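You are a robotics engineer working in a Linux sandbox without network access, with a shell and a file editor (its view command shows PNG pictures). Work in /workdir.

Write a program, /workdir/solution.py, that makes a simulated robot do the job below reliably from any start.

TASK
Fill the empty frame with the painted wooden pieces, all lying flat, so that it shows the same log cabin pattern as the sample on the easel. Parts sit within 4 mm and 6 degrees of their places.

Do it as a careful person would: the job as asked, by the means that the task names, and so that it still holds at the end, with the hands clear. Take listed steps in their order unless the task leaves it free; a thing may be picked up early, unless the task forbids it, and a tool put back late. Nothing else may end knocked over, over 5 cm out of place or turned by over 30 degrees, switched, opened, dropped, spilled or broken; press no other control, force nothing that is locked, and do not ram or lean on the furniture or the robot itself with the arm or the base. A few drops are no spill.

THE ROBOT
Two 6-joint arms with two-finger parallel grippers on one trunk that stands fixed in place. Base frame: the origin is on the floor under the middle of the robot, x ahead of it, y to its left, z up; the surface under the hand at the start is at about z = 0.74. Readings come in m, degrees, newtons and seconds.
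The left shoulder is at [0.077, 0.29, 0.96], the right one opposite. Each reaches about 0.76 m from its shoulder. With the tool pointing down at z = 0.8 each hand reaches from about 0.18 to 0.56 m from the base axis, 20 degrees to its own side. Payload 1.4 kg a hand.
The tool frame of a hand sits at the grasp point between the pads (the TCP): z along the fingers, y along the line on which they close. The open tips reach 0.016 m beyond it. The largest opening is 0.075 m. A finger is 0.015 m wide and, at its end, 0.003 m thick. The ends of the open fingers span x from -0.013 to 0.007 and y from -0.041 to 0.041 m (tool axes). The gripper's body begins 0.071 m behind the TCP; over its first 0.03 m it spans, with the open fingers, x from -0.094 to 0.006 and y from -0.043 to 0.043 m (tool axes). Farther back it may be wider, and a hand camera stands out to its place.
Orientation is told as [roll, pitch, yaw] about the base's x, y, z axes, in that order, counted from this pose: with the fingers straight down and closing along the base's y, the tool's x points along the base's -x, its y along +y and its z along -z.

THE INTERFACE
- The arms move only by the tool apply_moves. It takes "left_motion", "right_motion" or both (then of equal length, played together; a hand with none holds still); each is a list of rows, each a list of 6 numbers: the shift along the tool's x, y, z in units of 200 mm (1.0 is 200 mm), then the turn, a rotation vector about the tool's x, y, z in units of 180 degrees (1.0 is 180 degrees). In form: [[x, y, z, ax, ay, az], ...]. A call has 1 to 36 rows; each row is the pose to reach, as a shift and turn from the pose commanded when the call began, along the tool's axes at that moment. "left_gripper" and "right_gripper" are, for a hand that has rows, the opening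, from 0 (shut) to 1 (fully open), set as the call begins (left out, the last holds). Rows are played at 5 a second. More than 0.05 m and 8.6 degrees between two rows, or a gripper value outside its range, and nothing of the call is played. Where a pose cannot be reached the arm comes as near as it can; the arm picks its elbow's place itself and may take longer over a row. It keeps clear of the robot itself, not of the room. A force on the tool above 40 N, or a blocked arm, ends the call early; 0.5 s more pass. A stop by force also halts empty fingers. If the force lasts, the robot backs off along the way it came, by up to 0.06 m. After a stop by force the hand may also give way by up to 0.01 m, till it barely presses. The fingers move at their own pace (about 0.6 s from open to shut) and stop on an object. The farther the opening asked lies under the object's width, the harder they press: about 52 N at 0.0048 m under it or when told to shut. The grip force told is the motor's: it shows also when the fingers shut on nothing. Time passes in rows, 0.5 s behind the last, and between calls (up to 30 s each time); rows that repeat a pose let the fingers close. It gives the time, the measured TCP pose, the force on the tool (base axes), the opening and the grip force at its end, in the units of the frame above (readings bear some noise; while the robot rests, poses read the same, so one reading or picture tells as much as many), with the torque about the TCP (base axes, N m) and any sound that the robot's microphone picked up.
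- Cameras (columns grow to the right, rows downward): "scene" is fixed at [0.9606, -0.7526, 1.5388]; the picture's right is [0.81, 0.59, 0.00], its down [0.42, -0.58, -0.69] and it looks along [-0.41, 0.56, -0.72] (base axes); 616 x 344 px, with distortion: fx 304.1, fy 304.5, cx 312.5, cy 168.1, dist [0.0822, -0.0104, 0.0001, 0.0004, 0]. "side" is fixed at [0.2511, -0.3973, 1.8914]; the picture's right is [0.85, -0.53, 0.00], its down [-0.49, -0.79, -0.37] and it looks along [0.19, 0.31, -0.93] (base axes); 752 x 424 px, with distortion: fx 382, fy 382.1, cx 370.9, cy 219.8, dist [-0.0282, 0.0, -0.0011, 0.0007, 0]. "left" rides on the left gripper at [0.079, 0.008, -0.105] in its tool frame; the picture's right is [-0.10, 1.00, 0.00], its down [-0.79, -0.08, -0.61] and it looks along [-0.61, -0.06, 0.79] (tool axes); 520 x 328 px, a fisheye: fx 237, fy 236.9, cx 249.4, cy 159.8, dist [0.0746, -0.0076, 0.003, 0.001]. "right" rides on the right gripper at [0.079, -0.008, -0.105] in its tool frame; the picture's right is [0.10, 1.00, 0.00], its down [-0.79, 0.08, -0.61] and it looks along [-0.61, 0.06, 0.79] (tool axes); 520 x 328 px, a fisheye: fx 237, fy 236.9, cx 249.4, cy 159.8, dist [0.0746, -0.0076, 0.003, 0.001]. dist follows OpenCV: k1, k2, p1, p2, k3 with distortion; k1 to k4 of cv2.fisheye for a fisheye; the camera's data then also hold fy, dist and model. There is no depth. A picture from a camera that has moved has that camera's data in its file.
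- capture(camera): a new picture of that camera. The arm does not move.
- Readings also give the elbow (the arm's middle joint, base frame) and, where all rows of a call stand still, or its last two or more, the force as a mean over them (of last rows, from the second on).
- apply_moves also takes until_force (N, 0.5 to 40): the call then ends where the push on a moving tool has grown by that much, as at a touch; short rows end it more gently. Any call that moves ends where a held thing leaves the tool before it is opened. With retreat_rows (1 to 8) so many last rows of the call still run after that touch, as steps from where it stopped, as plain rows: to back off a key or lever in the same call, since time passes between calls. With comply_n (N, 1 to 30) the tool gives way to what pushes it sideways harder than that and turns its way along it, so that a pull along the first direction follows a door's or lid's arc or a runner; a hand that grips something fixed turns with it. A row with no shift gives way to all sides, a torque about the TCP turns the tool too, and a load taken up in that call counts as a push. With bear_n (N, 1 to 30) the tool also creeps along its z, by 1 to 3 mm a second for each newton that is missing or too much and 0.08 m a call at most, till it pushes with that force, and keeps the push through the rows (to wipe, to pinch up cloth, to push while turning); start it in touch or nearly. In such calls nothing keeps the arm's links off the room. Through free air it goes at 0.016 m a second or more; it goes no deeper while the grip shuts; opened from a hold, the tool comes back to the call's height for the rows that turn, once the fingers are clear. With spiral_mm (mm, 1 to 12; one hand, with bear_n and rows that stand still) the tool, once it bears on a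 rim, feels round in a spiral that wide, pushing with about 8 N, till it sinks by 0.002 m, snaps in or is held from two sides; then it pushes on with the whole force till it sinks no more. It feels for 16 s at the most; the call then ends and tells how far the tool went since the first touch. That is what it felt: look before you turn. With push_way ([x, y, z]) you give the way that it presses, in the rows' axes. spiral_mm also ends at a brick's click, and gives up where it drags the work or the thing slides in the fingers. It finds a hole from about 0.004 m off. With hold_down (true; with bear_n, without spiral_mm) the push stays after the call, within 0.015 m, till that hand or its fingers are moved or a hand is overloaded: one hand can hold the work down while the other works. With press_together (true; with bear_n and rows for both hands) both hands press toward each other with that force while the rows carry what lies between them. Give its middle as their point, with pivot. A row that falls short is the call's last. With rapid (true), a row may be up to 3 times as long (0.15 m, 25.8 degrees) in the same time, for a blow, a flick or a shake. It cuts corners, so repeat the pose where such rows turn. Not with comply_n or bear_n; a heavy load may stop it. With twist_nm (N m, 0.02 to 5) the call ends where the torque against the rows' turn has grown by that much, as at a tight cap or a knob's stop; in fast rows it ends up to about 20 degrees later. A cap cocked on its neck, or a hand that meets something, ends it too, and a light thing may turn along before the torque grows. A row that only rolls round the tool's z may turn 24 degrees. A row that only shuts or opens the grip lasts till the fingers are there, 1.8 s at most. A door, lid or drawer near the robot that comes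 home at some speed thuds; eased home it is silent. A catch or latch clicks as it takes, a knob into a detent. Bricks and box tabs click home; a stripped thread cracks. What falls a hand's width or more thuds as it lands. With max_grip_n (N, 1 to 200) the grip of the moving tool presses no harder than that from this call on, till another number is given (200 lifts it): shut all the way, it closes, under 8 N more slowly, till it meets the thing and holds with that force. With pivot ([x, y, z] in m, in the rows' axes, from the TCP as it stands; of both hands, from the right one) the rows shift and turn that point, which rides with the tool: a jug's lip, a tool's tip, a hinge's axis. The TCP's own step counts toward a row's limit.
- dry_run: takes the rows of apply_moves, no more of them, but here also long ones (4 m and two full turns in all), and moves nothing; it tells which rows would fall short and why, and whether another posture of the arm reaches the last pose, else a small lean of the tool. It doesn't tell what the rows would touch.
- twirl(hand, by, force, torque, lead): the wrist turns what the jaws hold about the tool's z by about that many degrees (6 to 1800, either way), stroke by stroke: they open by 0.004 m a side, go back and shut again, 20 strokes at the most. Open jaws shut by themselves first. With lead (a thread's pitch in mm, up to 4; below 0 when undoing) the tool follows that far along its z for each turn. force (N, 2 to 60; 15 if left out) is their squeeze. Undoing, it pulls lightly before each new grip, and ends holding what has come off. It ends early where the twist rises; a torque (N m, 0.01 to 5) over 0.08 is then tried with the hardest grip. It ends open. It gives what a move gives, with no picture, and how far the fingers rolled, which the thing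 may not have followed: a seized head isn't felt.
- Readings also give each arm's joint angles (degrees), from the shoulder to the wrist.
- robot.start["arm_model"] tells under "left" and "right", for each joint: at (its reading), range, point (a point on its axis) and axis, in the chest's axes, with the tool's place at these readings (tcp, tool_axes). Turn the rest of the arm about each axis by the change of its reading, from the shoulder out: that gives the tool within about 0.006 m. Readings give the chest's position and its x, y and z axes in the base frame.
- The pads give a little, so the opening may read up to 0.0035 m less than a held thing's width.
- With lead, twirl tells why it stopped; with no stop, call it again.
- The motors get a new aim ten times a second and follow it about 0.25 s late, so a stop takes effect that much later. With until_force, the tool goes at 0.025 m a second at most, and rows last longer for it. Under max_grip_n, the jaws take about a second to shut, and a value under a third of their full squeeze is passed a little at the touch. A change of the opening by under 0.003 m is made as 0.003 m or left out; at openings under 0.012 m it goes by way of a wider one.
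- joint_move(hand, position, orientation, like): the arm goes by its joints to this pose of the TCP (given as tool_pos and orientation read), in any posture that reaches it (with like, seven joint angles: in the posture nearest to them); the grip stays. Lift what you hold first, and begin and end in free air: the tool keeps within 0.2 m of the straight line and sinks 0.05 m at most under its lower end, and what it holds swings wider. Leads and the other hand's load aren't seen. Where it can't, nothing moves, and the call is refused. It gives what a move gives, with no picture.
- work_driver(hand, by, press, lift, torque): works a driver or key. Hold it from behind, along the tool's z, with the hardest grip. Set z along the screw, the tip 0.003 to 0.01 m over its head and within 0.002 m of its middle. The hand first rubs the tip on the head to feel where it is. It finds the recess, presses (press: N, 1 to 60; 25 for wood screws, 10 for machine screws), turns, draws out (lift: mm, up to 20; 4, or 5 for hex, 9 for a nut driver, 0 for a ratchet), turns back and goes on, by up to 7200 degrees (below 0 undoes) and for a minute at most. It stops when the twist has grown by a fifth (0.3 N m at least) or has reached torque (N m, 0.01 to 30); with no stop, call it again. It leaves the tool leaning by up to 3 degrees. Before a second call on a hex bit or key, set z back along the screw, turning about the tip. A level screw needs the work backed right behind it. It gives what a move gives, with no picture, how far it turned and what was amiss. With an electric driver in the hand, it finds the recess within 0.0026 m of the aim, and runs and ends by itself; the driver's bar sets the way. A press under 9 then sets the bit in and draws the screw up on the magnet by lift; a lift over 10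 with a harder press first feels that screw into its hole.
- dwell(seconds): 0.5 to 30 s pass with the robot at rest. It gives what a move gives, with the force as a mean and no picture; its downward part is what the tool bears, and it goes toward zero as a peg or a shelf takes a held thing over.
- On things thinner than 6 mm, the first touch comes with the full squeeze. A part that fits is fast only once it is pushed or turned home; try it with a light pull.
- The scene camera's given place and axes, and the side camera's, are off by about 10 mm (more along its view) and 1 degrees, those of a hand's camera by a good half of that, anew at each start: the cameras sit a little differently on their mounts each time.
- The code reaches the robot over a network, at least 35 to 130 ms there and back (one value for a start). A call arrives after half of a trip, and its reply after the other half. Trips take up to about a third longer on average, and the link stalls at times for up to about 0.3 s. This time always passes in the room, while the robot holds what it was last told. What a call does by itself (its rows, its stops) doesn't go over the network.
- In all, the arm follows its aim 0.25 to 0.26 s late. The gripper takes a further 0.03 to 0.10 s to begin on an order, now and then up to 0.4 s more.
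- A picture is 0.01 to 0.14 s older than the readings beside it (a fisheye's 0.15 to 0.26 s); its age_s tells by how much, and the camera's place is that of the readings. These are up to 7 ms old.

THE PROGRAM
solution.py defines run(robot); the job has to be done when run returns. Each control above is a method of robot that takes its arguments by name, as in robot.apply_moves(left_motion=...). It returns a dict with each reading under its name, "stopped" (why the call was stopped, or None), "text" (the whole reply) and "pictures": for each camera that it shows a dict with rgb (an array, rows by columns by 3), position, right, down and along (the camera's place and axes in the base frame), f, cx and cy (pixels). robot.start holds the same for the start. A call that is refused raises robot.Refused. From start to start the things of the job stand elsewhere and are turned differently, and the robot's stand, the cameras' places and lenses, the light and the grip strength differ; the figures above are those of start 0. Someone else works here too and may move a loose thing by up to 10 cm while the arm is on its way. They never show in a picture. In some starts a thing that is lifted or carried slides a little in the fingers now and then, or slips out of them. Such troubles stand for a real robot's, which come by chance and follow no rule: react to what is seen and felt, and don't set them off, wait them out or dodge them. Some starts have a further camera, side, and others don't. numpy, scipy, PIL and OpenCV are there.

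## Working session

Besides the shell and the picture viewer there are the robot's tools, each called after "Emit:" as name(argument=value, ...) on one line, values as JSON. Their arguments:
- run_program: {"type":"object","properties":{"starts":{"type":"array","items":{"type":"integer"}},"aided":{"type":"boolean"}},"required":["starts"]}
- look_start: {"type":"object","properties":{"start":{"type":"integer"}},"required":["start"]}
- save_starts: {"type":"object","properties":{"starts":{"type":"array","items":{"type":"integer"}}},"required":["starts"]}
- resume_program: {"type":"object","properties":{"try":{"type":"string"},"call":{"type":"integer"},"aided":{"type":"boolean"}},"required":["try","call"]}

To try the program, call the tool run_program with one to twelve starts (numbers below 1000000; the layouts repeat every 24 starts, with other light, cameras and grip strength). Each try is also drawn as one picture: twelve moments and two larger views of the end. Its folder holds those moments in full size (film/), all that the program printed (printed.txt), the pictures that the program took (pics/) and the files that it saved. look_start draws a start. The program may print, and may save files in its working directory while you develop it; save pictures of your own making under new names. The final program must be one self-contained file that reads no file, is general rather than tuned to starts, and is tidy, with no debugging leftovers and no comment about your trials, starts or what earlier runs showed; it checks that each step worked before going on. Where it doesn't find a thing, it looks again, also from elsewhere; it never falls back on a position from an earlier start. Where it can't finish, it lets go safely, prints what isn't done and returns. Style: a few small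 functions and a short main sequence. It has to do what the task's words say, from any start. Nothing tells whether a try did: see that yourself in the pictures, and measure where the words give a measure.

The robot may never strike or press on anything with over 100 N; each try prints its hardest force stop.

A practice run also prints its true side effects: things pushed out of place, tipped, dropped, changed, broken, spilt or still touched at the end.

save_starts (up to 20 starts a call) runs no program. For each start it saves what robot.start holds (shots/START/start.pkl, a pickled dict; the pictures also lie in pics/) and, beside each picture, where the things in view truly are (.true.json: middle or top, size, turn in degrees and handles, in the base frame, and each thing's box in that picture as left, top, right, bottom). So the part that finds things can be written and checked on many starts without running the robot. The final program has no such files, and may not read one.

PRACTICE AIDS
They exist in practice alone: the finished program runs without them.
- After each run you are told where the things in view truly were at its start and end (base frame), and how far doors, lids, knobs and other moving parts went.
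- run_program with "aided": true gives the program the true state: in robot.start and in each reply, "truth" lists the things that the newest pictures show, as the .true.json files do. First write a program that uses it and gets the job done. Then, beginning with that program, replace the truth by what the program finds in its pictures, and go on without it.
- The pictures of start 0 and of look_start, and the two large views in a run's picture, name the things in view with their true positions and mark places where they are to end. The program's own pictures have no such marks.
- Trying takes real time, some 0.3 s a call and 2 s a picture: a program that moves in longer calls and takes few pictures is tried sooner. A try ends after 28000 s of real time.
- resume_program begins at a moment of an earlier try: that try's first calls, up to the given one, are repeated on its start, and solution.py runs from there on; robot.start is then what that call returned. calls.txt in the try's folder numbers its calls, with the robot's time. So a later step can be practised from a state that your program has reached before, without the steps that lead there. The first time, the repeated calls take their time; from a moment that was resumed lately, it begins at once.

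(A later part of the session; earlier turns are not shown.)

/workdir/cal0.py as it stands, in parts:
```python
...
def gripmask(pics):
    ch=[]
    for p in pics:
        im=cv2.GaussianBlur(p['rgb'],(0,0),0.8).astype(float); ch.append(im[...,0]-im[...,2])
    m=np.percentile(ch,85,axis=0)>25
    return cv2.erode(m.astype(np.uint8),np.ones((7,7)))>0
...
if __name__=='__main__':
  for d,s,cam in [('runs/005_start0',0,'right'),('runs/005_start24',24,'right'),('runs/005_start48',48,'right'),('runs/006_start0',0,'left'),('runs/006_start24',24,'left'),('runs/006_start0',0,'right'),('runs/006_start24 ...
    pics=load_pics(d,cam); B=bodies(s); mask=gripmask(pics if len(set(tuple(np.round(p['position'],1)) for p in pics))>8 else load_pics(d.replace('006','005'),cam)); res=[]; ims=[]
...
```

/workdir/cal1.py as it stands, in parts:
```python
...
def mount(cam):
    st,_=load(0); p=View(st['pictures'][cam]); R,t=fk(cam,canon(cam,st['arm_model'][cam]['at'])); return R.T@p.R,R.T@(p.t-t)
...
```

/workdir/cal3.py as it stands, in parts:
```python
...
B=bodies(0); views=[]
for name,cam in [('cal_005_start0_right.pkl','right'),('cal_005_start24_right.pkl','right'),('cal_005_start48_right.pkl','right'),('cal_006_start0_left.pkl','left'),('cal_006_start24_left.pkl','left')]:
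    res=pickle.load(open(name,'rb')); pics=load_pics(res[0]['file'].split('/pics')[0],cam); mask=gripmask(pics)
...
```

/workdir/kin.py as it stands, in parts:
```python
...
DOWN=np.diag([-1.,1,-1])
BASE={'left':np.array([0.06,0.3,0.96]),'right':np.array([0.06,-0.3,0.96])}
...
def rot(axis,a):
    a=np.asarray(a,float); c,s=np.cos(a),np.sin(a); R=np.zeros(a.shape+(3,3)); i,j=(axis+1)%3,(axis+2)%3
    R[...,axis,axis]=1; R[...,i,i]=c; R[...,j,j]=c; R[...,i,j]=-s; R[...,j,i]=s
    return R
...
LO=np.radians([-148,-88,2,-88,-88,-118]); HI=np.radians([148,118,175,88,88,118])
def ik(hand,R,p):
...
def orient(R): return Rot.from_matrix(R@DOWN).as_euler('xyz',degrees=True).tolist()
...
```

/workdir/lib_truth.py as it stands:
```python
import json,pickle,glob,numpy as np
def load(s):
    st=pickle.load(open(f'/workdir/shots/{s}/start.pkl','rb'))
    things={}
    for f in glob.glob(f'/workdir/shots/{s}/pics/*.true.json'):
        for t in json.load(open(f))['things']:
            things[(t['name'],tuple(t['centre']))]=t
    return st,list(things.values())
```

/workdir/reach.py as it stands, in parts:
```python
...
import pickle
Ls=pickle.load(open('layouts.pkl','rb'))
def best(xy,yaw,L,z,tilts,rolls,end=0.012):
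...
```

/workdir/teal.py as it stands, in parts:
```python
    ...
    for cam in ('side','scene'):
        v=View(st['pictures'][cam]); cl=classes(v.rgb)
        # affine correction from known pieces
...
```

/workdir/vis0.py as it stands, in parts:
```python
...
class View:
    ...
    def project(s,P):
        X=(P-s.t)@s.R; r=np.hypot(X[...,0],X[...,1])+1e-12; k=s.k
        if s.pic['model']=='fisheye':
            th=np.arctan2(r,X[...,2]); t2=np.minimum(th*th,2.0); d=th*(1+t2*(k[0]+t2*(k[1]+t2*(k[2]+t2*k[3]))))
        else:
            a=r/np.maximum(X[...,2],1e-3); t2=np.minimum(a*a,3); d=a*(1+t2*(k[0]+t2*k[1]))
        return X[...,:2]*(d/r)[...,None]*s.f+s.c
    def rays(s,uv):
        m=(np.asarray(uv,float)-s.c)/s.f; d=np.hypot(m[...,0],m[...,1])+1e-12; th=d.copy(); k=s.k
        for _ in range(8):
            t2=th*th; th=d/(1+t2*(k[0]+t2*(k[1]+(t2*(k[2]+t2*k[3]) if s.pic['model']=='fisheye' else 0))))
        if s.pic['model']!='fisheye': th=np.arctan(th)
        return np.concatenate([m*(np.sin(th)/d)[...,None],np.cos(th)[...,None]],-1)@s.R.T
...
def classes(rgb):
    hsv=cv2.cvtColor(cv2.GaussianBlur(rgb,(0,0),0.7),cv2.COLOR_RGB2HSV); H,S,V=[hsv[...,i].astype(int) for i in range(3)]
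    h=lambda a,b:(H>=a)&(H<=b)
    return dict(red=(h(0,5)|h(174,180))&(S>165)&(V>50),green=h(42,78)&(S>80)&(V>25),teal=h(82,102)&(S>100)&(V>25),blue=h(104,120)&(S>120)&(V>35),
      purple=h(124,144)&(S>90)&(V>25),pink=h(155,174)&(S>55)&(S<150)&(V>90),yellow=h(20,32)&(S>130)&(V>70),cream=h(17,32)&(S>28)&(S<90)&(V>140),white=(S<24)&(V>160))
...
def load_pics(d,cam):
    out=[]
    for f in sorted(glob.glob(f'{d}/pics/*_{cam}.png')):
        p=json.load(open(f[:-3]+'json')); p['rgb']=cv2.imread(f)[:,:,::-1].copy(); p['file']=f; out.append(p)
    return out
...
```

View /workdir/v/a.png

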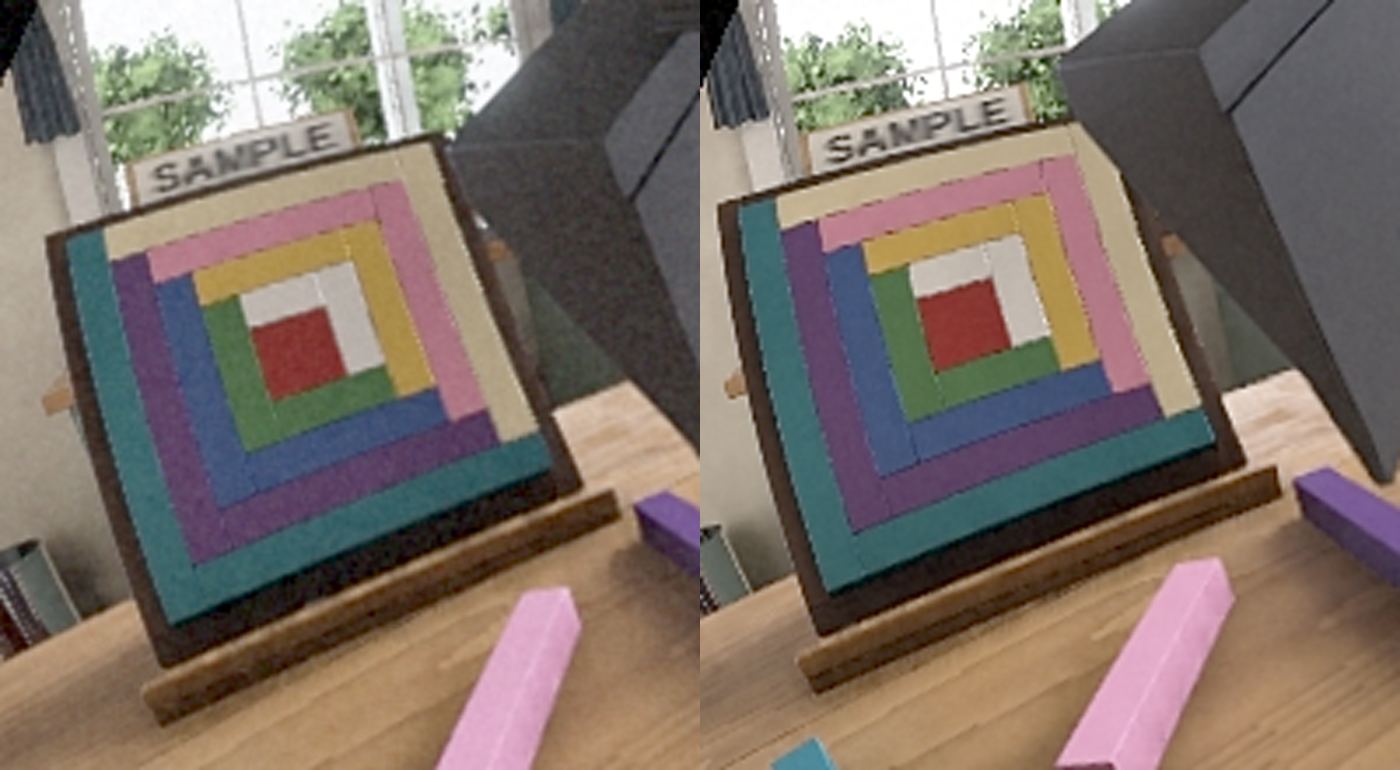

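```bash
cd /workdir; cat > easel.py <<'E'
from vis0 import *
from reach import slots
names=['red','white','green','yellow','blue','pink','purple','cream','teal']
pts=[];idx=[]
for n,l,w,x,y,b in slots:
    for t in np.arange(-l/2+4.5,l/2,9):
        for u in np.arange(-w/2+4.5,w/2,9):
            pts.append([x+(t if b==0 else u),y+(u if b==0 else t)]); idx.append(names.index(n))
pts=np.array(pts)/1e3; idx=np.array(idx)
def world(X):
    R=rot(2,X[:,3])@rot(1,-X[:,4]); return X[:,None,:3]+np.einsum('kij,pj->kpi',R[:,:,:2],pts)
def score(X,V):
    P=world(X); sc=0
    for v,MM in V:
        uv=np.round(v.project(P)).astype(int); sh=np.array(MM.shape[:0:-1]); ok=(uv>=0).all(-1)&(uv<sh).all(-1); uv=np.clip(uv,0,sh-1)
        sc=sc+(MM[idx[None],uv[...,1],uv[...,0]]*ok).mean(1)
    return sc/len(V)
def maps(v,s): cl=classes(v.rgb); return np.stack([cv2.GaussianBlur(cl[n].astype(np.float32),(0,0),s) for n in names])
def cem(V,mu,sg,n=400,its=12):
    rng=np.random.default_rng(0)
    for it in range(its):
        X=mu+sg*rng.normal(size=(n*(8 if it==0 else 1),5)); sc=score(X,V); el=X[np.argsort(-sc)[:20]]; mu=el.mean(0); sg=el.std(0)*1.3
    return mu,sc.max()
res=pickle.load(open('cal_005_start0_right.pkl','rb')); pics=load_pics('runs/005_start0','right'); V=[]
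for i in (13,21,22,23,len(pics)-1,14,15,30,31):
    v=View(pics[i]); v.R,v.t=res[i]['R'],res[i]['t']; V.append((v,maps(v,1)))
mu,sc=cem(V,np.array([0.85,-0.05,0.84,0,1.0]),np.array([.04,.04,.02,.2,.2]),its=20); print(mu,np.degrees(mu[3:]),sc)
Ls=pickle.load(open('layouts.pkl','rb')); E={}
for s in range(24):
    st,_=load(s); v=View(st['pictures']['side']); M=maps(v,1.5); n,lab,stt,cen=cv2.connectedComponentsWithStats(classes(v.rgb)['red'].astype(np.uint8)); best=(None,0)
    for i in range(1,n):
        if not 12<stt[i,4]<400: continue
        d=v.rays(cen[i]); p=v.t+d*(mu[2]-v.t[2])/d[2]
        if not(0.2<p[0]<1.2 and abs(p[1])<1): continue
        r=cem([(v,M)],np.r_[p,-0.2,mu[4]],np.array([.003,.003,1e-4,.6,1e-4]),100,5)
        if r[1]>best[1]: best=r
    m=best[0]; E[s]=m; fr=Ls[s][0]
    print(s,np.round(m[:2],3),round(np.degrees(m[3])),round(best[1],2),'frame',fr['xy'],round(np.degrees((fr['yaw']+np.pi/4)%(np.pi/2)-np.pi/4)),'dist base',[round(float(np.hypot(*(m[:2]-BASE[h][:2]))),2) for h in BASE],'nearest piece',round(min(np.linalg.norm(p['xy']+t*p['L']/2*np.array([np.cos(p['yaw']),np.sin(p['yaw'])])-m[:2]) for p in Ls[s][1:] for t in(-1,0,1)),3))
pickle.dump(E,open('easels.pkl','wb'))
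E
python easel.py
```

```text
[ 0.86625283 -0.08910441  0.84762106 -0.1434946   1.02285391] [-8.22163497 58.60521205] 0.2546506
0 [ 0.852 -0.092] -8 0.58 frame [ 0.483 -0.151] -1 dist base [0.88, 0.82] nearest piece 0.126
1 [ 0.78  -0.175] -2 0.71 frame [ 0.569 -0.139] 11 dist base [0.86, 0.73] nearest piece 0.215
2 [0.736 0.132] -11 0.5 frame [0.529 0.042] 2 dist base [0.7, 0.8] nearest piece 0.145
3 [0.756 0.026] 1 0.76 frame [ 0.381 -0.044] -2 dist base [0.75, 0.77] nearest piece 0.158
4 [ 0.756 -0.008] 24 0.51 frame [ 0.498 -0.141] 2 dist base [0.76, 0.75] nearest piece 0.171
5 [0.772 0.056] -11 0.62 frame [0.409 0.043] 4 dist base [0.75, 0.8] nearest piece 0.156
6 [ 0.805 -0.045] -3 0.3 frame [ 0.544 -0.066] 0 dist base [0.82, 0.79] nearest piece 0.166
7 [0.752 0.031] 6 0.73 frame [0.536 0.061] 2 dist base [0.74, 0.77] nearest piece 0.185
8 [ 0.777 -0.005] 18 0.6 frame [0.548 0.05 ] -3 dist base [0.78, 0.78] nearest piece 0.159
9 [0.781 0.017] 18 0.68 frame [ 0.55  -0.001] -1 dist base [0.77, 0.79] nearest piece 0.207
10 [0.639 0.044] 2 0.58 frame [ 0.415 -0.038] -1 dist base [0.63, 0.67] nearest piece 0.13
11 [0.768 0.071] 1 0.79 frame [0.551 0.07 ] -3 dist base [0.74, 0.8] nearest piece 0.154
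12 [ 0.732 -0.048] 11 0.61 frame [ 0.51 -0.04] 4 dist base [0.76, 0.72] nearest piece 0.168
13 [ 0.696 -0.087] 0 0.73 frame [ 0.51 -0.07] 0 dist base [0.74, 0.67] nearest piece 0.164
14 [ 0.772 -0.171] -1 0.69 frame [ 0.57  -0.059] -5 dist base [0.85, 0.72] nearest piece 0.155
15 [ 0.588 -0.631] -52 0.71 frame [ 0.437 -0.395] -44 dist base [1.07, 0.62] nearest piece 0.166
16 [0.762 0.025] 21 0.6 frame [0.548 0.032] -1 dist base [0.75, 0.77] nearest piece 0.197
17 [ 0.74  -0.092] 25 0.63 frame [0.51 0.03] 0 dist base [0.79, 0.71] nearest piece 0.174
18 [ 0.749 -0.096] 4 0.64 frame [ 0.455 -0.117] -13 dist base [0.79, 0.72] nearest piece 0.131
19 [ 0.724 -0.197] 16 0.78 frame [ 0.51 -0.07] 0 dist base [0.83, 0.67] nearest piece 0.15
20 [ 0.822 -0.007] 0 0.68 frame [ 0.594 -0.075] 4 dist base [0.82, 0.82] nearest piece 0.223
21 [ 0.752 -0.221] -10 0.66 frame [ 0.405 -0.079] -3 dist base [0.87, 0.7] nearest piece 0.146
22 [0.79  0.055] -1 0.7 frame [ 0.524 -0.066] -12 dist base [0.77, 0.81] nearest piece 0.104
23 [ 0.767 -0.132] -2 0.75 frame [ 0.514 -0.147] -20 dist base [0.83, 0.73] nearest piece 0.224
```

```bash
cd /workdir; cat > surv.py <<'E'
from vis0 import *
from cal0 import gripmask
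from cal1 import mount
Ls=pickle.load(open('layouts.pkl','rb'))
mask={h:cv2.erode(gripmask(load_pics(d,h)).astype(np.uint8),np.ones((15,15)),borderValue=0)>0 for h,d in(('right','runs/005_start0'),('left','runs/006_start0'))}
st,_=load(0); V={h:View(st['pictures'][h]) for h in BASE}; MT={h:mount(h) for h in BASE}
print({k:v for k,v in st['pictures']['right'].items() if k!='rgb'}); print(MT)
P=np.array([[np.r_[p['xy']+t*p['L']/2*np.array([np.cos(p['yaw']),np.sin(p['yaw'])]),0.75] for t in np.linspace(-1,1,5)] for s in Ls for p in Ls[s][1:]])
print(P[...,:2].min((0,1)),P[...,:2].max((0,1)))
def pose(h,s):
    az,r,z,tilt,lean,turn=s; m=1 if h=='right' else -1; az,tilt,lean,turn=np.radians([az*m,tilt,lean*m,turn*m])
    return rot(2,az)@rot(1,-tilt)@rot(0,lean)@rot(2,turn)@DOWN,np.array([BASE[h][0]+r*np.cos(az),BASE[h][1]+r*np.sin(az),z])
def cover(s):
    o=0
    for h in BASE:
        R,p=pose(h,s); q,d=ik(h,R,p)
        if d>0.49 or (q<LO+.15).any() or (q>HI-.15).any(): return None
        v=V[h]; v.R=R@MT[h][0]; v.t=p+R@MT[h][1]; uv=np.clip(np.round(v.project(P)).astype(int),0,[519,327])
        D=P[:,2]-v.t; dist=np.linalg.norm(D,axis=1); o=o+mask[h][uv[...,1],uv[...,0]].all(1)*(dist<0.55)*(-D[:,2]/dist>0.5)
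    return o
rng=np.random.default_rng(1); turns=[0,0,-40,40,-75,75,-20,20,-100,100]; leans=[0,0,15,-15,0,0,-20,20,0,0]
def rand(k): return [5*rng.integers(-11,11),rng.choice([.25,.3,.35,.4]),rng.choice([.92,.96,1.0]),rng.choice([-20,-10,0,10,20,30]),leans[k],turns[k]]
C=[[(s,c) for s in (rand(k) for _ in range(500)) if (c:=cover(s)) is not None] for k in range(10)]
cur=[c[0] for c in C]
for it in range(5):
    for k in range(10):
        base=sum(c for j,(s,c) in enumerate(cur) if j!=k); cur[k]=min(C[k],key=lambda o:np.exp(-1.0*(base+o[1])).sum())
n=sum(c for s,c in cur); print(np.bincount(n)); print(sorted([[float(x) for x in s] for s,c in cur])); print(P[n<2,2])
cv2.imwrite('v/a.png',np.hstack([mask[h]*255 for h in mask]).astype(np.uint8))
E
python surv.py
```

```text
{'position': array([ 0.18, -0.48,  1.1 ]), 'right': array([-0.09,  1.  , -0.01]), 'down': array([0.79, 0.08, 0.61]), 'along': array([ 0.61,  0.05, -0.79]), 'f': 237.0, 'cx': 249.4, 'cy': 159.8, 'fy': 236.9, 'dist': array([ 0.07, -0.01,  0.  ,  0.  ]), 'model': 'fisheye', 'age_s': 0.232}
{'left': (array([[-0.1 , -0.79, -0.61],
       [ 1.  , -0.08, -0.06],
       [ 0.  , -0.61,  0.79]]), array([ 0.08,  0.01, -0.11])), 'right': (array([[ 0.1 , -0.79, -0.61],
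       [ 1.  ,  0.08,  0.06],
       [ 0.  , -0.61,  0.79]]), array([ 0.08, -0.01, -0.1 ]))}
[ 0.06 -0.87] [0.84 0.59]
[  0   3  18  71  88 113  72  32  11]
[[-40.0, 0.25, 0.96, 0.0, 0.0, 0.0], [-35.0, 0.35, 1.0, 10.0, 0.0, 100.0], [-35.0, 0.4, 0.92, 0.0, 15.0, -40.0], [-10.0, 0.3, 0.96, 0.0, 0.0, 0.0], [-5.0, 0.3, 1.0, 10.0, -15.0, 40.0], [-5.0, 0.4, 1.0, 30.0, 0.0, 75.0], [0.0, 0.35, 0.96, 20.0, -20.0, -20.0], [15.0, 0.35, 1.0, 10.0, 0.0, -100.0], [20.0, 0.35, 0.96, 20.0, 20.0, 20.0], [25.0, 0.4, 0.96, 10.0, 0.0, -75.0]]
[[ 0.1  -0.48  0.75]
 [ 0.19 -0.81  0.75]
 [ 0.3  -0.61  0.75]]
```

```bash
cd /workdir; tail -22 runs/006_start0/calls.txt | cut -c1-150; ls runs/006_start0/pics | grep right.png | tr '\n' ' '; cat runs/006_start0/solution.py | tail -22
```

```text
165 140.0 s capture
166 141.3 s joint_move
167 142.4 s dwell
168 142.7 s capture
169 143.9 s joint_move
170 145.0 s dwell
171 145.3 s capture
172 146.4 s joint_move
173 147.4 s dwell
174 147.8 s capture
175 149.4 s apply_moves
176 149.7 s capture
177 151.3 s apply_moves
178 151.6 s capture
179 153.2 s apply_moves
180 153.6 s capture
181 155.2 s apply_moves
182 155.5 s capture
183 157.3 s apply_moves
184 157.7 s capture
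185 158.9 s joint_move
186 160.3 s joint_move
000_right.png 006_right.png 008_right.png 010_right.png 012_right.png 015_right.png 017_right.png 019_right.png 021_right.png 024_right.png 026_right.png 028_right.png 030_right.png 033_right.png 035_right.png 037_right.png 039_right.png 042_right.png 044_right.png 046_right.png 048_right.png 051_right.png 053_right.png 055_right.png 057_right.png 060_right.png 062_right.png 064_right.png 066_right.png 069_right.png 071_right.png 073_right.png 075_right.png 078_right.png 080_right.png 082_right.png 085_right.png 087_right.png 089_right.png             p=np.array([rng.uniform(0.3,0.6),s*rng.uniform(-0.15,0.45),rng.uniform(0.82,0.95)])
            R=rot(1,-np.radians(rng.uniform(-5,30)))@rot(0,np.radians(rng.uniform(-20,20)))@rot(2,np.radians(rng.uniform(-130,130)))@DOWN
            q,d=ik(h,R,p)
            if d>0.505 or (q<LO+0.1).any() or (q>HI-0.1).any(): continue
            try: r=robot.joint_move(hand=h,position=p.tolist(),orientation=orient(R))
            except robot.Refused as e: print('refused',e); continue
            r=robot.dwell(seconds=0.5)
            snap(h,r,'pose',(R,p)); n+=1
        p=np.array([0.45,s*0.12,0.85]); R=DOWN.copy()
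        r=robot.joint_move(hand=h,position=p.tolist(),orientation=orient(R)); r=robot.dwell(seconds=0.5); snap(h,r,'step',(R,p))
        if h=='right':
          for ax in (0,1,2,5):
            for d in (3,3,3,-3,-3,-3,-3,3):
                row=np.zeros(6); row[ax]=d/200 if ax<3 else d/3/180
                r=robot.apply_moves(**{h+'_motion':[row.tolist()]*2})
                p=p+R@row[:3]*0.2; R=R@Rot.from_rotvec(row[3:]*np.pi).as_matrix()
                snap(h,r,'step',(R,p))
        for g in (0.75,0.5,0.25,0.0,1.0):
            r=robot.apply_moves(**{h+'_motion':[[0]*6]*4,h+'_gripper':g}); snap(h,r,'grip',(R,p))
        robot.joint_move(hand=h,position=[0.35,s*0.3,0.95],orientation=[0,0,0])
        robot.joint_move(hand=h,position=park[h],orientation=[0,0,s*40])
    pickle.dump(log,open('log.pkl','wb'))
```

```bash
cd /workdir; python -c "
import cv2,glob,numpy as np
o=[]
for n in (174,178,180,182):
  im=cv2.imread(f'runs/006_start24/pics/{n}_left.png')
  if im is None: print(n); continue
  im=im[100:328,30:450]
  o.append(cv2.resize((255*(im/255.)**0.5).astype(np.uint8),None,fx=2,fy=2,interpolation=cv2.INTER_CUBIC))
cv2.imwrite('v/a.png',np.vstack([np.hstack(o[:2]),np.hstack(o[2:])]))"; ls runs/006_start24/pics | grep left.png | tail -8
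```

```text
174
180
192_left.png
195_left.png
199_left.png
201_left.png
203_left.png
205_left.png
208_left.png
210_left.png[ WARN:0@0.008] global loadsave.cpp:275 findDecoder imread_('runs/006_start24/pics/174_left.png'): can't open/read file: check file path/integrity
[ WARN:0@0.030] global loadsave.cpp:275 findDecoder imread_('runs/006_start24/pics/180_left.png'): can't open/read file: check file path/integrity
Traceback (most recent call last):
  File "<string>", line 9, in <module>
    cv2.imwrite('v/a.png',np.vstack([np.hstack(o[:2]),np.hstack(o[2:])]))
                                                      ~~~~~~~~~^^^^^^^
ValueError: need at least one array to concatenate
```

View /workdir/v/a.png

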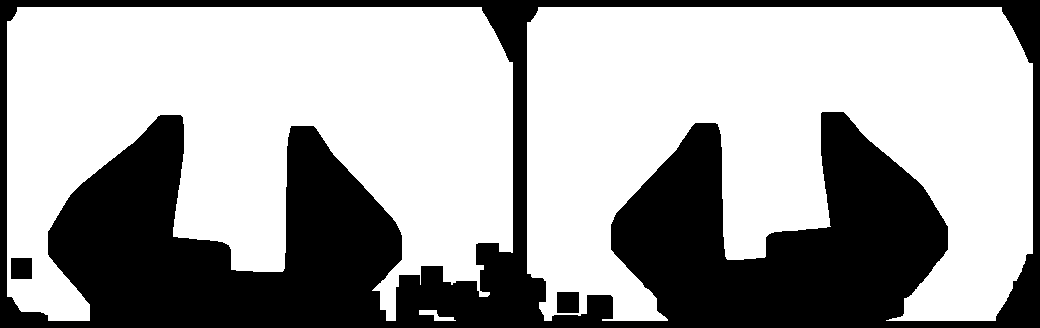

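```bash
cd /workdir; cat > solution.py <<'E'
from kin import *
import time,pickle
SURVEY=[(-55,.25,.96,-10,0,0),(-35,.4,.92,0,15,-40),(15,.35,1.0,10,0,-100),(25,.4,.96,10,0,-75),(0,.35,.96,20,-20,-20),(-10,.25,.94,-10,0,0),(45,.33,.93,0,0,0),(20,.35,.96,20,20,20),(-5,.3,1.0,10,-15,40),(-5,.4,1.0,30,0,75),(-35,.35,1.0,10,0,100)]
def pose(h,s):
    az,r,z,tilt,lean,turn=s; m=1 if h=='right' else -1; az,tilt,lean,turn=np.radians([az*m,tilt,lean*m,turn*m])
    return rot(2,az)@rot(1,-tilt)@rot(0,lean)@rot(2,turn)@DOWN,np.array([BASE[h][0]+r*np.cos(az),BASE[h][1]+r*np.sin(az),z])
def run(robot):
    log=[]
    def jm(h,s):
        R,p=pose(h,s); return robot.joint_move(hand=h,position=p.tolist(),orientation=orient(R))
    def snap(h,r,tag):
        time.sleep(0.3); pic=robot.capture(camera=h)['pictures'][h]; log.append((tag,h,{k:v for k,v in r.items() if k not in('pictures','text')},pic))
    PARK=(-60,.28,.98,0,0,0)
    try:
        for h in BASE: jm(h,PARK)
        for h in BASE:
            for s in SURVEY: snap(h,jm(h,s),'survey')
            snap(h,jm(h,(10,.36,.84,-10,0,0)),'grip')
            for g in (0.7,0.45,0.24,0.0,1.0):
                snap(h,robot.apply_moves(**{h+'_motion':[[0]*6]*4,h+'_gripper':g}),'grip')
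            jm(h,PARK)
        if abs(robot.start['right_tool_pos'][1]+0.471)<0.002:
            for turn in (0,90,-90):
                jm('right',(45,.5,.92,85,0,turn))
                for s in ((38,.44,1.1,-25,0,0),(45,.36,1.06,0,0,0)): snap('left',jm('left',s),'inspect')
                jm('left',PARK)
    finally: pickle.dump(log,open('log.pkl','wb'))
E
```

```text
(no output)
```

Emit:
run_program(starts=[0,2,6,9,13,15,18,20,23])

```text
start 0: the program crashed; ended at 0 s after 0 calls; force stops 0; side effects: none; picture: runs/011_start0/film.png
truly, at the start (base frame, m): empty frame middle [0.483, -0.151, 0.747], turned 179.0 degrees; red wooden square middle [0.427, 0.007, 0.749], turned -127.0 degrees; white wooden strip middle [0.558, -0.508, 0.749], turned -44.0 degrees; white wooden strip middle [0.505, 0.035, 0.749], turned -19.0 degrees; green wooden strip middle [0.294, 0.014, 0.749], turned 48.0 degrees; green wooden strip middle [0.46, 0.349, 0.749], turned -97.0 degrees; yellow wooden strip middle [0.327, 0.178, 0.749], turned -20.0 degrees; yellow wooden strip middle [0.526, -0.399, 0.749], turned -106.0 degrees; blue wooden strip middle [0.605, 0.385, 0.749], turned 80.0 degrees; blue wooden strip middle [0.424, -0.347, 0.749], turned 69.0 degrees; pink wooden strip middle [0.691, -0.086, 0.749], turned -43.0 degrees; pink wooden strip middle [0.547, -0.611, 0.749], turned 128.0 degrees; purple wooden strip middle [0.548, 0.163, 0.749], turned 116.0 degrees; purple wooden strip middle [0.692, -0.181, 0.749], turned -9.0 degrees; cream wooden strip middle [0.69, 0.155, 0.749], turned -153.0 degrees; cream wooden strip middle [0.57, -0.3, 0.749], turned -6.0 degrees
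truly, at the end (base frame, m): empty frame middle [0.483, -0.151, 0.747], turned 179.0 degrees; red wooden square middle [0.427, 0.007, 0.749], turned -127.0 degrees; white wooden strip middle [0.558, -0.508, 0.749], turned -44.0 degrees; white wooden strip middle [0.505, 0.035, 0.749], turned -19.0 degrees; green wooden strip middle [0.294, 0.014, 0.749], turned 48.0 degrees; green wooden strip middle [0.46, 0.349, 0.749], turned -97.0 degrees; yellow wooden strip middle [0.327, 0.178, 0.749], turned -20.0 degrees; yellow wooden strip middle [0.526, -0.399, 0.749], turned -106.0 degrees; blue wooden strip middle [0.605, 0.385, 0.749], turned 80.0 degrees; blue wooden strip middle [0.424, -0.347, 0.749], turned 69.0 degrees; pink wooden strip middle [0.691, -0.086, 0.749], turned -43.0 degrees; pink wooden strip middle [0.547, -0.611, 0.749], turned 128.0 degrees; purple wooden strip middle [0.548, 0.163, 0.749], turned 116.0 degrees; purple wooden strip middle [0.692, -0.181, 0.749], turned -9.0 degrees; cream wooden strip middle [0.69, 0.155, 0.749], turned -153.0 degrees; cream wooden strip middle [0.57, -0.3, 0.749], turned -6.0 degrees
Traceback (most recent call last):
  File "solution.py", line 1, in <module>
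    from kin import *
ModuleNotFoundError: No module named 'kin'

start 2: the program crashed; ended at 0 s after 0 calls; force stops 0; side effects: none; picture: runs/011_start2/film.png
truly, at the start (base frame, m): empty frame middle [0.529, 0.042, 0.747], turned -88.0 degrees; red wooden square middle [0.707, 0.439, 0.749], turned -52.0 degrees; white wooden strip middle [0.281, -0.157, 0.749], turned -87.0 degrees; white wooden strip middle [0.606, 0.289, 0.749], turned -19.0 degrees; green wooden strip middle [0.589, 0.504, 0.749], turned -64.0 degrees; green wooden strip middle [0.615, 0.437, 0.749], turned -8.0 degrees; yellow wooden strip middle [0.51, 0.334, 0.749], turned -158.0 degrees; yellow wooden strip middle [0.299, -0.271, 0.749], turned 139.0 degrees; blue wooden strip middle [0.359, 0.545, 0.749], turned -90.0 degrees; blue wooden strip middle [0.308, -0.05, 0.749], turned -18.0 degrees; pink wooden strip middle [0.286, 0.074, 0.749], turned 132.0 degrees; pink wooden strip middle [0.581, -0.418, 0.749], turned -36.0 degrees; purple wooden strip middle [0.27, 0.31, 0.749], turned -108.0 degrees; purple wooden strip middle [0.644, -0.231, 0.749], turned -110.0 degrees; cream wooden strip middle [0.455, 0.45, 0.749], turned 119.0 degrees; cream wooden strip middle [0.47, -0.162, 0.749], turned -45.0 degrees
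truly, at the end (base frame, m): empty frame middle [0.529, 0.042, 0.747], turned -88.0 degrees; red wooden square middle [0.707, 0.439, 0.749], turned -52.0 degrees; white wooden strip middle [0.281, -0.157, 0.749], turned -87.0 degrees; white wooden strip middle [0.606, 0.289, 0.749], turned -19.0 degrees; green wooden strip middle [0.589, 0.504, 0.749], turned -64.0 degrees; green wooden strip middle [0.615, 0.437, 0.749], turned -8.0 degrees; yellow wooden strip middle [0.51, 0.334, 0.749], turned -158.0 degrees; yellow wooden strip middle [0.299, -0.271, 0.749], turned 139.0 degrees; blue wooden strip middle [0.359, 0.545, 0.749], turned -90.0 degrees; blue wooden strip middle [0.308, -0.05, 0.749], turned -18.0 degrees; pink wooden strip middle [0.286, 0.074, 0.749], turned 132.0 degrees; pink wooden strip middle [0.581, -0.418, 0.749], turned -36.0 degrees; purple wooden strip middle [0.27, 0.31, 0.749], turned -108.0 degrees; purple wooden strip middle [0.644, -0.231, 0.749], turned -110.0 degrees; cream wooden strip middle [0.455, 0.45, 0.749], turned 119.0 degrees; cream wooden strip middle [0.47, -0.162, 0.749], turned -45.0 degrees
Traceback (most recent call last):
  File "solution.py", line 1, in <module>
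    from kin import *
ModuleNotFoundError: No module named 'kin'

start 6: the program crashed; ended at 0 s after 0 calls; force stops 0; side effects: none; picture: runs/011_start6/film.png
truly, at the start (base frame, m): empty frame middle [0.544, -0.066, 0.747], turned -90.0 degrees; red wooden square middle [0.54, 0.106, 0.749], turned 154.0 degrees; white wooden strip middle [0.461, -0.204, 0.749], turned -36.0 degrees; white wooden strip middle [0.616, 0.201, 0.749], turned -122.0 degrees; green wooden strip middle [0.406, 0.349, 0.749], turned 174.0 degrees; green wooden strip middle [0.664, 0.341, 0.749], turned 16.0 degrees; yellow wooden strip middle [0.424, 0.112, 0.749], turned 140.0 degrees; yellow wooden strip middle [0.729, -0.338, 0.749], turned 102.0 degrees; blue wooden strip middle [0.516, 0.256, 0.749], turned -15.0 degrees; blue wooden strip middle [0.394, -0.102, 0.749], turned 102.0 degrees; pink wooden strip middle [0.719, -0.203, 0.749], turned 175.0 degrees; pink wooden strip middle [0.573, -0.469, 0.749], turned 6.0 degrees; purple wooden strip middle [0.526, 0.422, 0.749], turned 127.0 degrees; purple wooden strip middle [0.765, -0.442, 0.749], turned 167.0 degrees; cream wooden strip middle [0.748, 0.242, 0.749], turned -89.0 degrees; cream wooden strip middle [0.537, -0.321, 0.749], turned 11.0 degrees
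truly, at the end (base frame, m): empty frame middle [0.544, -0.066, 0.747], turned -90.0 degrees; red wooden square middle [0.54, 0.106, 0.749], turned 154.0 degrees; white wooden strip middle [0.461, -0.204, 0.749], turned -36.0 degrees; white wooden strip middle [0.616, 0.201, 0.749], turned -122.0 degrees; green wooden strip middle [0.406, 0.349, 0.749], turned 174.0 degrees; green wooden strip middle [0.664, 0.341, 0.749], turned 16.0 degrees; yellow wooden strip middle [0.424, 0.112, 0.749], turned 140.0 degrees; yellow wooden strip middle [0.729, -0.338, 0.749], turned 102.0 degrees; blue wooden strip middle [0.516, 0.256, 0.749], turned -15.0 degrees; blue wooden strip middle [0.394, -0.102, 0.749], turned 102.0 degrees; pink wooden strip middle [0.719, -0.203, 0.749], turned 175.0 degrees; pink wooden strip middle [0.573, -0.469, 0.749], turned 6.0 degrees; purple wooden strip middle [0.526, 0.422, 0.749], turned 127.0 degrees; purple wooden strip middle [0.765, -0.442, 0.749], turned 167.0 degrees; cream wooden strip middle [0.748, 0.242, 0.749], turned -89.0 degrees; cream wooden strip middle [0.537, -0.321, 0.749], turned 11.0 degrees
Traceback (most recent call last):
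  File "solution.py", line 1, in <module>
    from kin import *
ModuleNotFoundError: No module named 'kin'

start 9: the program crashed; ended at 0 s after 0 calls; force stops 0; side effects: none; picture: runs/011_start9/film.png
truly, at the start (base frame, m): empty frame middle [0.55, -0.001, 0.747], turned -91.0 degrees; red wooden square middle [0.374, 0.049, 0.749], turned 144.0 degrees; white wooden strip middle [0.632, -0.154, 0.749], turned -47.0 degrees; white wooden strip middle [0.542, 0.505, 0.749], turned -32.0 degrees; green wooden strip middle [0.468, 0.265, 0.749], turned 150.0 degrees; green wooden strip middle [0.513, 0.164, 0.749], turned -96.0 degrees; yellow wooden strip middle [0.647, 0.208, 0.749], turned 56.0 degrees; yellow wooden strip middle [0.357, -0.365, 0.749], turned -58.0 degrees; blue wooden strip middle [0.424, 0.526, 0.749], turned -107.0 degrees; blue wooden strip middle [0.755, -0.24, 0.749], turned -80.0 degrees; pink wooden strip middle [0.594, -0.316, 0.749], turned 81.0 degrees; pink wooden strip middle [0.476, -0.386, 0.749], turned -81.0 degrees; purple wooden strip middle [0.349, 0.348, 0.749], turned 89.0 degrees; purple wooden strip middle [0.525, -0.338, 0.749], turned -96.0 degrees; cream wooden strip middle [0.54, 0.445, 0.749], turned 1.0 degrees; cream wooden strip middle [0.467, -0.185, 0.749], turned -162.0 degrees
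truly, at the end (base frame, m): empty frame middle [0.55, -0.001, 0.747], turned -91.0 degrees; red wooden square middle [0.374, 0.049, 0.749], turned 144.0 degrees; white wooden strip middle [0.632, -0.154, 0.749], turned -47.0 degrees; white wooden strip middle [0.542, 0.505, 0.749], turned -32.0 degrees; green wooden strip middle [0.468, 0.265, 0.749], turned 150.0 degrees; green wooden strip middle [0.513, 0.164, 0.749], turned -96.0 degrees; yellow wooden strip middle [0.647, 0.208, 0.749], turned 56.0 degrees; yellow wooden strip middle [0.357, -0.365, 0.749], turned -58.0 degrees; blue wooden strip middle [0.424, 0.526, 0.749], turned -107.0 degrees; blue wooden strip middle [0.755, -0.24, 0.749], turned -80.0 degrees; pink wooden strip middle [0.594, -0.316, 0.749], turned 81.0 degrees; pink wooden strip middle [0.476, -0.386, 0.749], turned -81.0 degrees; purple wooden strip middle [0.349, 0.348, 0.749], turned 89.0 degrees; purple wooden strip middle [0.525, -0.338, 0.749], turned -96.0 degrees; cream wooden strip middle [0.54, 0.445, 0.749], turned 1.0 degrees; cream wooden strip middle [0.467, -0.185, 0.749], turned -162.0 degrees
Traceback (most recent call last):
  File "solution.py", line 1, in <module>
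    from kin import *
ModuleNotFoundError: No module named 'kin'

start 13: the program crashed; ended at 0 s after 0 calls; force stops 0; side effects: none; picture: runs/011_start13/film.png
truly, at the start (base frame, m): empty frame middle [0.51, -0.07, 0.747], turned -90.0 degrees; red wooden square middle [0.399, 0.356, 0.749], turned 124.0 degrees; white wooden strip middle [0.44, -0.573, 0.749], turned 152.0 degrees; white wooden strip middle [0.488, 0.146, 0.749], turned -38.0 degrees; green wooden strip middle [0.289, 0.15, 0.749], turned 64.0 degrees; green wooden strip middle [0.627, 0.361, 0.749], turned -32.0 degrees; yellow wooden strip middle [0.293, 0.061, 0.749], turned -124.0 degrees; yellow wooden strip middle [0.532, -0.511, 0.749], turned 14.0 degrees; blue wooden strip middle [0.451, 0.271, 0.749], turned -127.0 degrees; blue wooden strip middle [0.349, -0.27, 0.749], turned 41.0 degrees; pink wooden strip middle [0.362, -0.401, 0.749], turned 143.0 degrees; pink wooden strip middle [0.572, -0.443, 0.749], turned 12.0 degrees; purple wooden strip middle [0.719, 0.125, 0.749], turned -129.0 degrees; purple wooden strip middle [0.534, -0.301, 0.749], turned -18.0 degrees; cream wooden strip middle [0.463, 0.075, 0.749], turned -3.0 degrees; cream wooden strip middle [0.716, -0.254, 0.749], turned 171.0 degrees
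truly, at the end (base frame, m): empty frame middle [0.51, -0.07, 0.747], turned -90.0 degrees; red wooden square middle [0.399, 0.356, 0.749], turned 124.0 degrees; white wooden strip middle [0.44, -0.573, 0.749], turned 152.0 degrees; white wooden strip middle [0.488, 0.146, 0.749], turned -38.0 degrees; green wooden strip middle [0.289, 0.15, 0.749], turned 64.0 degrees; green wooden strip middle [0.627, 0.361, 0.749], turned -32.0 degrees; yellow wooden strip middle [0.293, 0.061, 0.749], turned -124.0 degrees; yellow wooden strip middle [0.532, -0.511, 0.749], turned 14.0 degrees; blue wooden strip middle [0.451, 0.271, 0.749], turned -127.0 degrees; blue wooden strip middle [0.349, -0.27, 0.749], turned 41.0 degrees; pink wooden strip middle [0.362, -0.401, 0.749], turned 143.0 degrees; pink wooden strip middle [0.572, -0.443, 0.749], turned 12.0 degrees; purple wooden strip middle [0.719, 0.125, 0.749], turned -129.0 degrees; purple wooden strip middle [0.534, -0.301, 0.749], turned -18.0 degrees; cream wooden strip middle [0.463, 0.075, 0.749], turned -3.0 degrees; cream wooden strip middle [0.716, -0.254, 0.749], turned 171.0 degrees
Traceback (most recent call last):
  File "solution.py", line 1, in <module>
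    from kin import *
ModuleNotFoundError: No module named 'kin'

start 15: the program crashed; ended at 0 s after 0 calls; force stops 0; side effects: none; picture: runs/011_start15/film.png
truly, at the start (base frame, m): empty frame middle [0.437, -0.395, 0.747], turned -134.0 degrees; red wooden square middle [0.617, -0.239, 0.749], turned 132.0 degrees; white wooden strip middle [0.312, -0.263, 0.749], turned 21.0 degrees; white wooden strip middle [0.623, -0.067, 0.749], turned 163.0 degrees; green wooden strip middle [0.718, -0.373, 0.749], turned -115.0 degrees; green wooden strip middle [0.762, -0.099, 0.749], turned -114.0 degrees; yellow wooden strip middle [0.493, -0.154, 0.749], turned -42.0 degrees; yellow wooden strip middle [0.389, -0.561, 0.749], turned 144.0 degrees; blue wooden strip middle [0.74, -0.041, 0.749], turned -124.0 degrees; blue wooden strip middle [0.132, -0.673, 0.749], turned 83.0 degrees; pink wooden strip middle [0.104, -0.485, 0.749], turned 27.0 degrees; pink wooden strip middle [0.187, -0.806, 0.749], turned -84.0 degrees; purple wooden strip middle [0.363, -0.071, 0.749], turned 163.0 degrees; purple wooden strip middle [0.199, -0.556, 0.749], turned -61.0 degrees; cream wooden strip middle [0.763, -0.222, 0.749], turned 47.0 degrees; cream wooden strip middle [0.24, -0.496, 0.749], turned -42.0 degrees
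truly, at the end (base frame, m): empty frame middle [0.437, -0.395, 0.747], turned -134.0 degrees; red wooden square middle [0.617, -0.239, 0.749], turned 132.0 degrees; white wooden strip middle [0.312, -0.263, 0.749], turned 21.0 degrees; white wooden strip middle [0.623, -0.067, 0.749], turned 163.0 degrees; green wooden strip middle [0.718, -0.373, 0.749], turned -115.0 degrees; green wooden strip middle [0.762, -0.099, 0.749], turned -114.0 degrees; yellow wooden strip middle [0.493, -0.154, 0.749], turned -42.0 degrees; yellow wooden strip middle [0.389, -0.561, 0.749], turned 144.0 degrees; blue wooden strip middle [0.74, -0.041, 0.749], turned -124.0 degrees; blue wooden strip middle [0.132, -0.673, 0.749], turned 83.0 degrees; pink wooden strip middle [0.104, -0.485, 0.749], turned 27.0 degrees; pink wooden strip middle [0.187, -0.806, 0.749], turned -84.0 degrees; purple wooden strip middle [0.363, -0.071, 0.749], turned 163.0 degrees; purple wooden strip middle [0.199, -0.556, 0.749], turned -61.0 degrees; cream wooden strip middle [0.763, -0.222, 0.749], turned 47.0 degrees; cream wooden strip middle [0.24, -0.496, 0.749], turned -42.0 degrees
Traceback (most recent call last):
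  File "solution.py", line 1, in <module>
    from kin import *
ModuleNotFoundError: No module named 'kin'

start 18: the program crashed; ended at 0 s after 0 calls; force stops 0; side effects: none; picture: runs/011_start18/film.png
truly, at the start (base frame, m): empty frame middle [0.455, -0.117, 0.747], turned 167.0 degrees; red wooden square middle [0.684, 0.107, 0.749], turned -104.0 degrees; white wooden strip middle [0.748, -0.288, 0.749], turned 121.0 degrees; white wooden strip middle [0.612, -0.094, 0.749], turned 107.0 degrees; green wooden strip middle [0.461, 0.251, 0.749], turned -9.0 degrees; green wooden strip middle [0.448, 0.128, 0.749], turned 121.0 degrees; yellow wooden strip middle [0.573, 0.237, 0.749], turned -54.0 degrees; yellow wooden strip middle [0.476, -0.48, 0.749], turned 10.0 degrees; blue wooden strip middle [0.56, 0.112, 0.749], turned 105.0 degrees; blue wooden strip middle [0.65, -0.306, 0.749], turned 104.0 degrees; pink wooden strip middle [0.286, -0.446, 0.749], turned -102.0 degrees; pink wooden strip middle [0.381, -0.619, 0.749], turned 120.0 degrees; purple wooden strip middle [0.448, 0.328, 0.749], turned 38.0 degrees; purple wooden strip middle [0.511, -0.41, 0.749], turned 13.0 degrees; cream wooden strip middle [0.269, 0.134, 0.749], turned -58.0 degrees; cream wooden strip middle [0.355, -0.32, 0.749], turned 180.0 degrees
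truly, at the end (base frame, m): empty frame middle [0.455, -0.117, 0.747], turned 167.0 degrees; red wooden square middle [0.684, 0.107, 0.749], turned -104.0 degrees; white wooden strip middle [0.748, -0.288, 0.749], turned 121.0 degrees; white wooden strip middle [0.612, -0.094, 0.749], turned 107.0 degrees; green wooden strip middle [0.461, 0.251, 0.749], turned -9.0 degrees; green wooden strip middle [0.448, 0.128, 0.749], turned 121.0 degrees; yellow wooden strip middle [0.573, 0.237, 0.749], turned -54.0 degrees; yellow wooden strip middle [0.476, -0.48, 0.749], turned 10.0 degrees; blue wooden strip middle [0.56, 0.112, 0.749], turned 105.0 degrees; blue wooden strip middle [0.65, -0.306, 0.749], turned 104.0 degrees; pink wooden strip middle [0.286, -0.446, 0.749], turned -102.0 degrees; pink wooden strip middle [0.381, -0.619, 0.749], turned 120.0 degrees; purple wooden strip middle [0.448, 0.328, 0.749], turned 38.0 degrees; purple wooden strip middle [0.511, -0.41, 0.749], turned 13.0 degrees; cream wooden strip middle [0.269, 0.134, 0.749], turned -58.0 degrees; cream wooden strip middle [0.355, -0.32, 0.749], turned 180.0 degrees
Traceback (most recent call last):
  File "solution.py", line 1, in <module>
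    from kin import *
ModuleNotFoundError: No module named 'kin'

start 20: the program crashed; ended at 0 s after 0 calls; force stops 0; side effects: none; picture: runs/011_start20/film.png
truly, at the start (base frame, m): empty frame middle [0.594, -0.075, 0.747], turned 94.0 degrees; red wooden square middle [0.522, 0.207, 0.749], turned -14.0 degrees; white wooden strip middle [0.606, -0.551, 0.749], turned -152.0 degrees; white wooden strip middle [0.508, 0.156, 0.749], turned -5.0 degrees; green wooden strip middle [0.593, 0.251, 0.749], turned -128.0 degrees; green wooden strip middle [0.519, 0.433, 0.749], turned -1.0 degrees; yellow wooden strip middle [0.49, 0.356, 0.749], turned 64.0 degrees; yellow wooden strip middle [0.354, -0.486, 0.749], turned -117.0 degrees; blue wooden strip middle [0.437, 0.186, 0.749], turned 105.0 degrees; blue wooden strip middle [0.404, -0.131, 0.749], turned -77.0 degrees; pink wooden strip middle [0.33, -0.367, 0.749], turned -129.0 degrees; pink wooden strip middle [0.486, -0.513, 0.749], turned -71.0 degrees; purple wooden strip middle [0.351, 0.074, 0.749], turned 113.0 degrees; purple wooden strip middle [0.395, -0.271, 0.749], turned -163.0 degrees; cream wooden strip middle [0.277, 0.239, 0.749], turned 100.0 degrees; cream wooden strip middle [0.572, -0.231, 0.749], turned 176.0 degrees
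truly, at the end (base frame, m): empty frame middle [0.594, -0.075, 0.747], turned 94.0 degrees; red wooden square middle [0.522, 0.207, 0.749], turned -14.0 degrees; white wooden strip middle [0.606, -0.551, 0.749], turned -152.0 degrees; white wooden strip middle [0.508, 0.156, 0.749], turned -5.0 degrees; green wooden strip middle [0.593, 0.251, 0.749], turned -128.0 degrees; green wooden strip middle [0.519, 0.433, 0.749], turned -1.0 degrees; yellow wooden strip middle [0.49, 0.356, 0.749], turned 64.0 degrees; yellow wooden strip middle [0.354, -0.486, 0.749], turned -117.0 degrees; blue wooden strip middle [0.437, 0.186, 0.749], turned 105.0 degrees; blue wooden strip middle [0.404, -0.131, 0.749], turned -77.0 degrees; pink wooden strip middle [0.33, -0.367, 0.749], turned -129.0 degrees; pink wooden strip middle [0.486, -0.513, 0.749], turned -71.0 degrees; purple wooden strip middle [0.351, 0.074, 0.749], turned 113.0 degrees; purple wooden strip middle [0.395, -0.271, 0.749], turned -163.0 degrees; cream wooden strip middle [0.277, 0.239, 0.749], turned 100.0 degrees; cream wooden strip middle [0.572, -0.231, 0.749], turned 176.0 degrees
Traceback (most recent call last):
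  File "solution.py", line 1, in <module>
    from kin import *
ModuleNotFoundError: No module named 'kin'

start 23: the program crashed; ended at 0 s after 0 calls; force stops 0; side effects: none; picture: runs/011_start23/film.png
truly, at the start (base frame, m): empty frame middle [0.514, -0.147, 0.747], turned -110.0 degrees; red wooden square middle [0.698, 0.181, 0.749], turned 57.0 degrees; white wooden strip middle [0.437, -0.432, 0.749], turned -46.0 degrees; white wooden strip middle [0.741, 0.114, 0.749], turned -7.0 degrees; green wooden strip middle [0.612, 0.166, 0.749], turned 164.0 degrees; green wooden strip middle [0.523, 0.366, 0.749], turned -49.0 degrees; yellow wooden strip middle [0.459, 0.385, 0.749], turned -99.0 degrees; yellow wooden strip middle [0.529, -0.452, 0.749], turned -4.0 degrees; blue wooden strip middle [0.351, 0.169, 0.749], turned -120.0 degrees; blue wooden strip middle [0.301, -0.16, 0.749], turned 29.0 degrees; pink wooden strip middle [0.434, -0.373, 0.749], turned -179.0 degrees; pink wooden strip middle [0.564, -0.587, 0.749], turned -17.0 degrees; purple wooden strip middle [0.527, 0.058, 0.749], turned 5.0 degrees; purple wooden strip middle [0.674, -0.345, 0.749], turned 172.0 degrees; cream wooden strip middle [0.487, 0.284, 0.749], turned -16.0 degrees; cream wooden strip middle [0.245, -0.434, 0.749], turned -136.0 degrees
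truly, at the end (base frame, m): empty frame middle [0.514, -0.147, 0.747], turned -110.0 degrees; red wooden square middle [0.698, 0.181, 0.749], turned 57.0 degrees; white wooden strip middle [0.437, -0.432, 0.749], turned -46.0 degrees; white wooden strip middle [0.741, 0.114, 0.749], turned -7.0 degrees; green wooden strip middle [0.612, 0.166, 0.749], turned 164.0 degrees; green wooden strip middle [0.523, 0.366, 0.749], turned -49.0 degrees; yellow wooden strip middle [0.459, 0.385, 0.749], turned -99.0 degrees; yellow wooden strip middle [0.529, -0.452, 0.749], turned -4.0 degrees; blue wooden strip middle [0.351, 0.169, 0.749], turned -120.0 degrees; blue wooden strip middle [0.301, -0.16, 0.749], turned 29.0 degrees; pink wooden strip middle [0.434, -0.373, 0.749], turned -179.0 degrees; pink wooden strip middle [0.564, -0.587, 0.749], turned -17.0 degrees; purple wooden strip middle [0.527, 0.058, 0.749], turned 5.0 degrees; purple wooden strip middle [0.674, -0.345, 0.749], turned 172.0 degrees; cream wooden strip middle [0.487, 0.284, 0.749], turned -16.0 degrees; cream wooden strip middle [0.245, -0.434, 0.749], turned -136.0 degrees
Traceback (most recent call last):
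  File "solution.py", line 1, in <module>
    from kin import *
ModuleNotFoundError: No module named 'kin'
```

```bash
cd /workdir; (cat kin.py; tail -n +2 solution.py) > s.tmp && mv s.tmp solution.py; python -c "import runpy; print(runpy.run_path('solution.py')['run'])"
```

```text
<function run at 0x7fe09d4d5a80>
```

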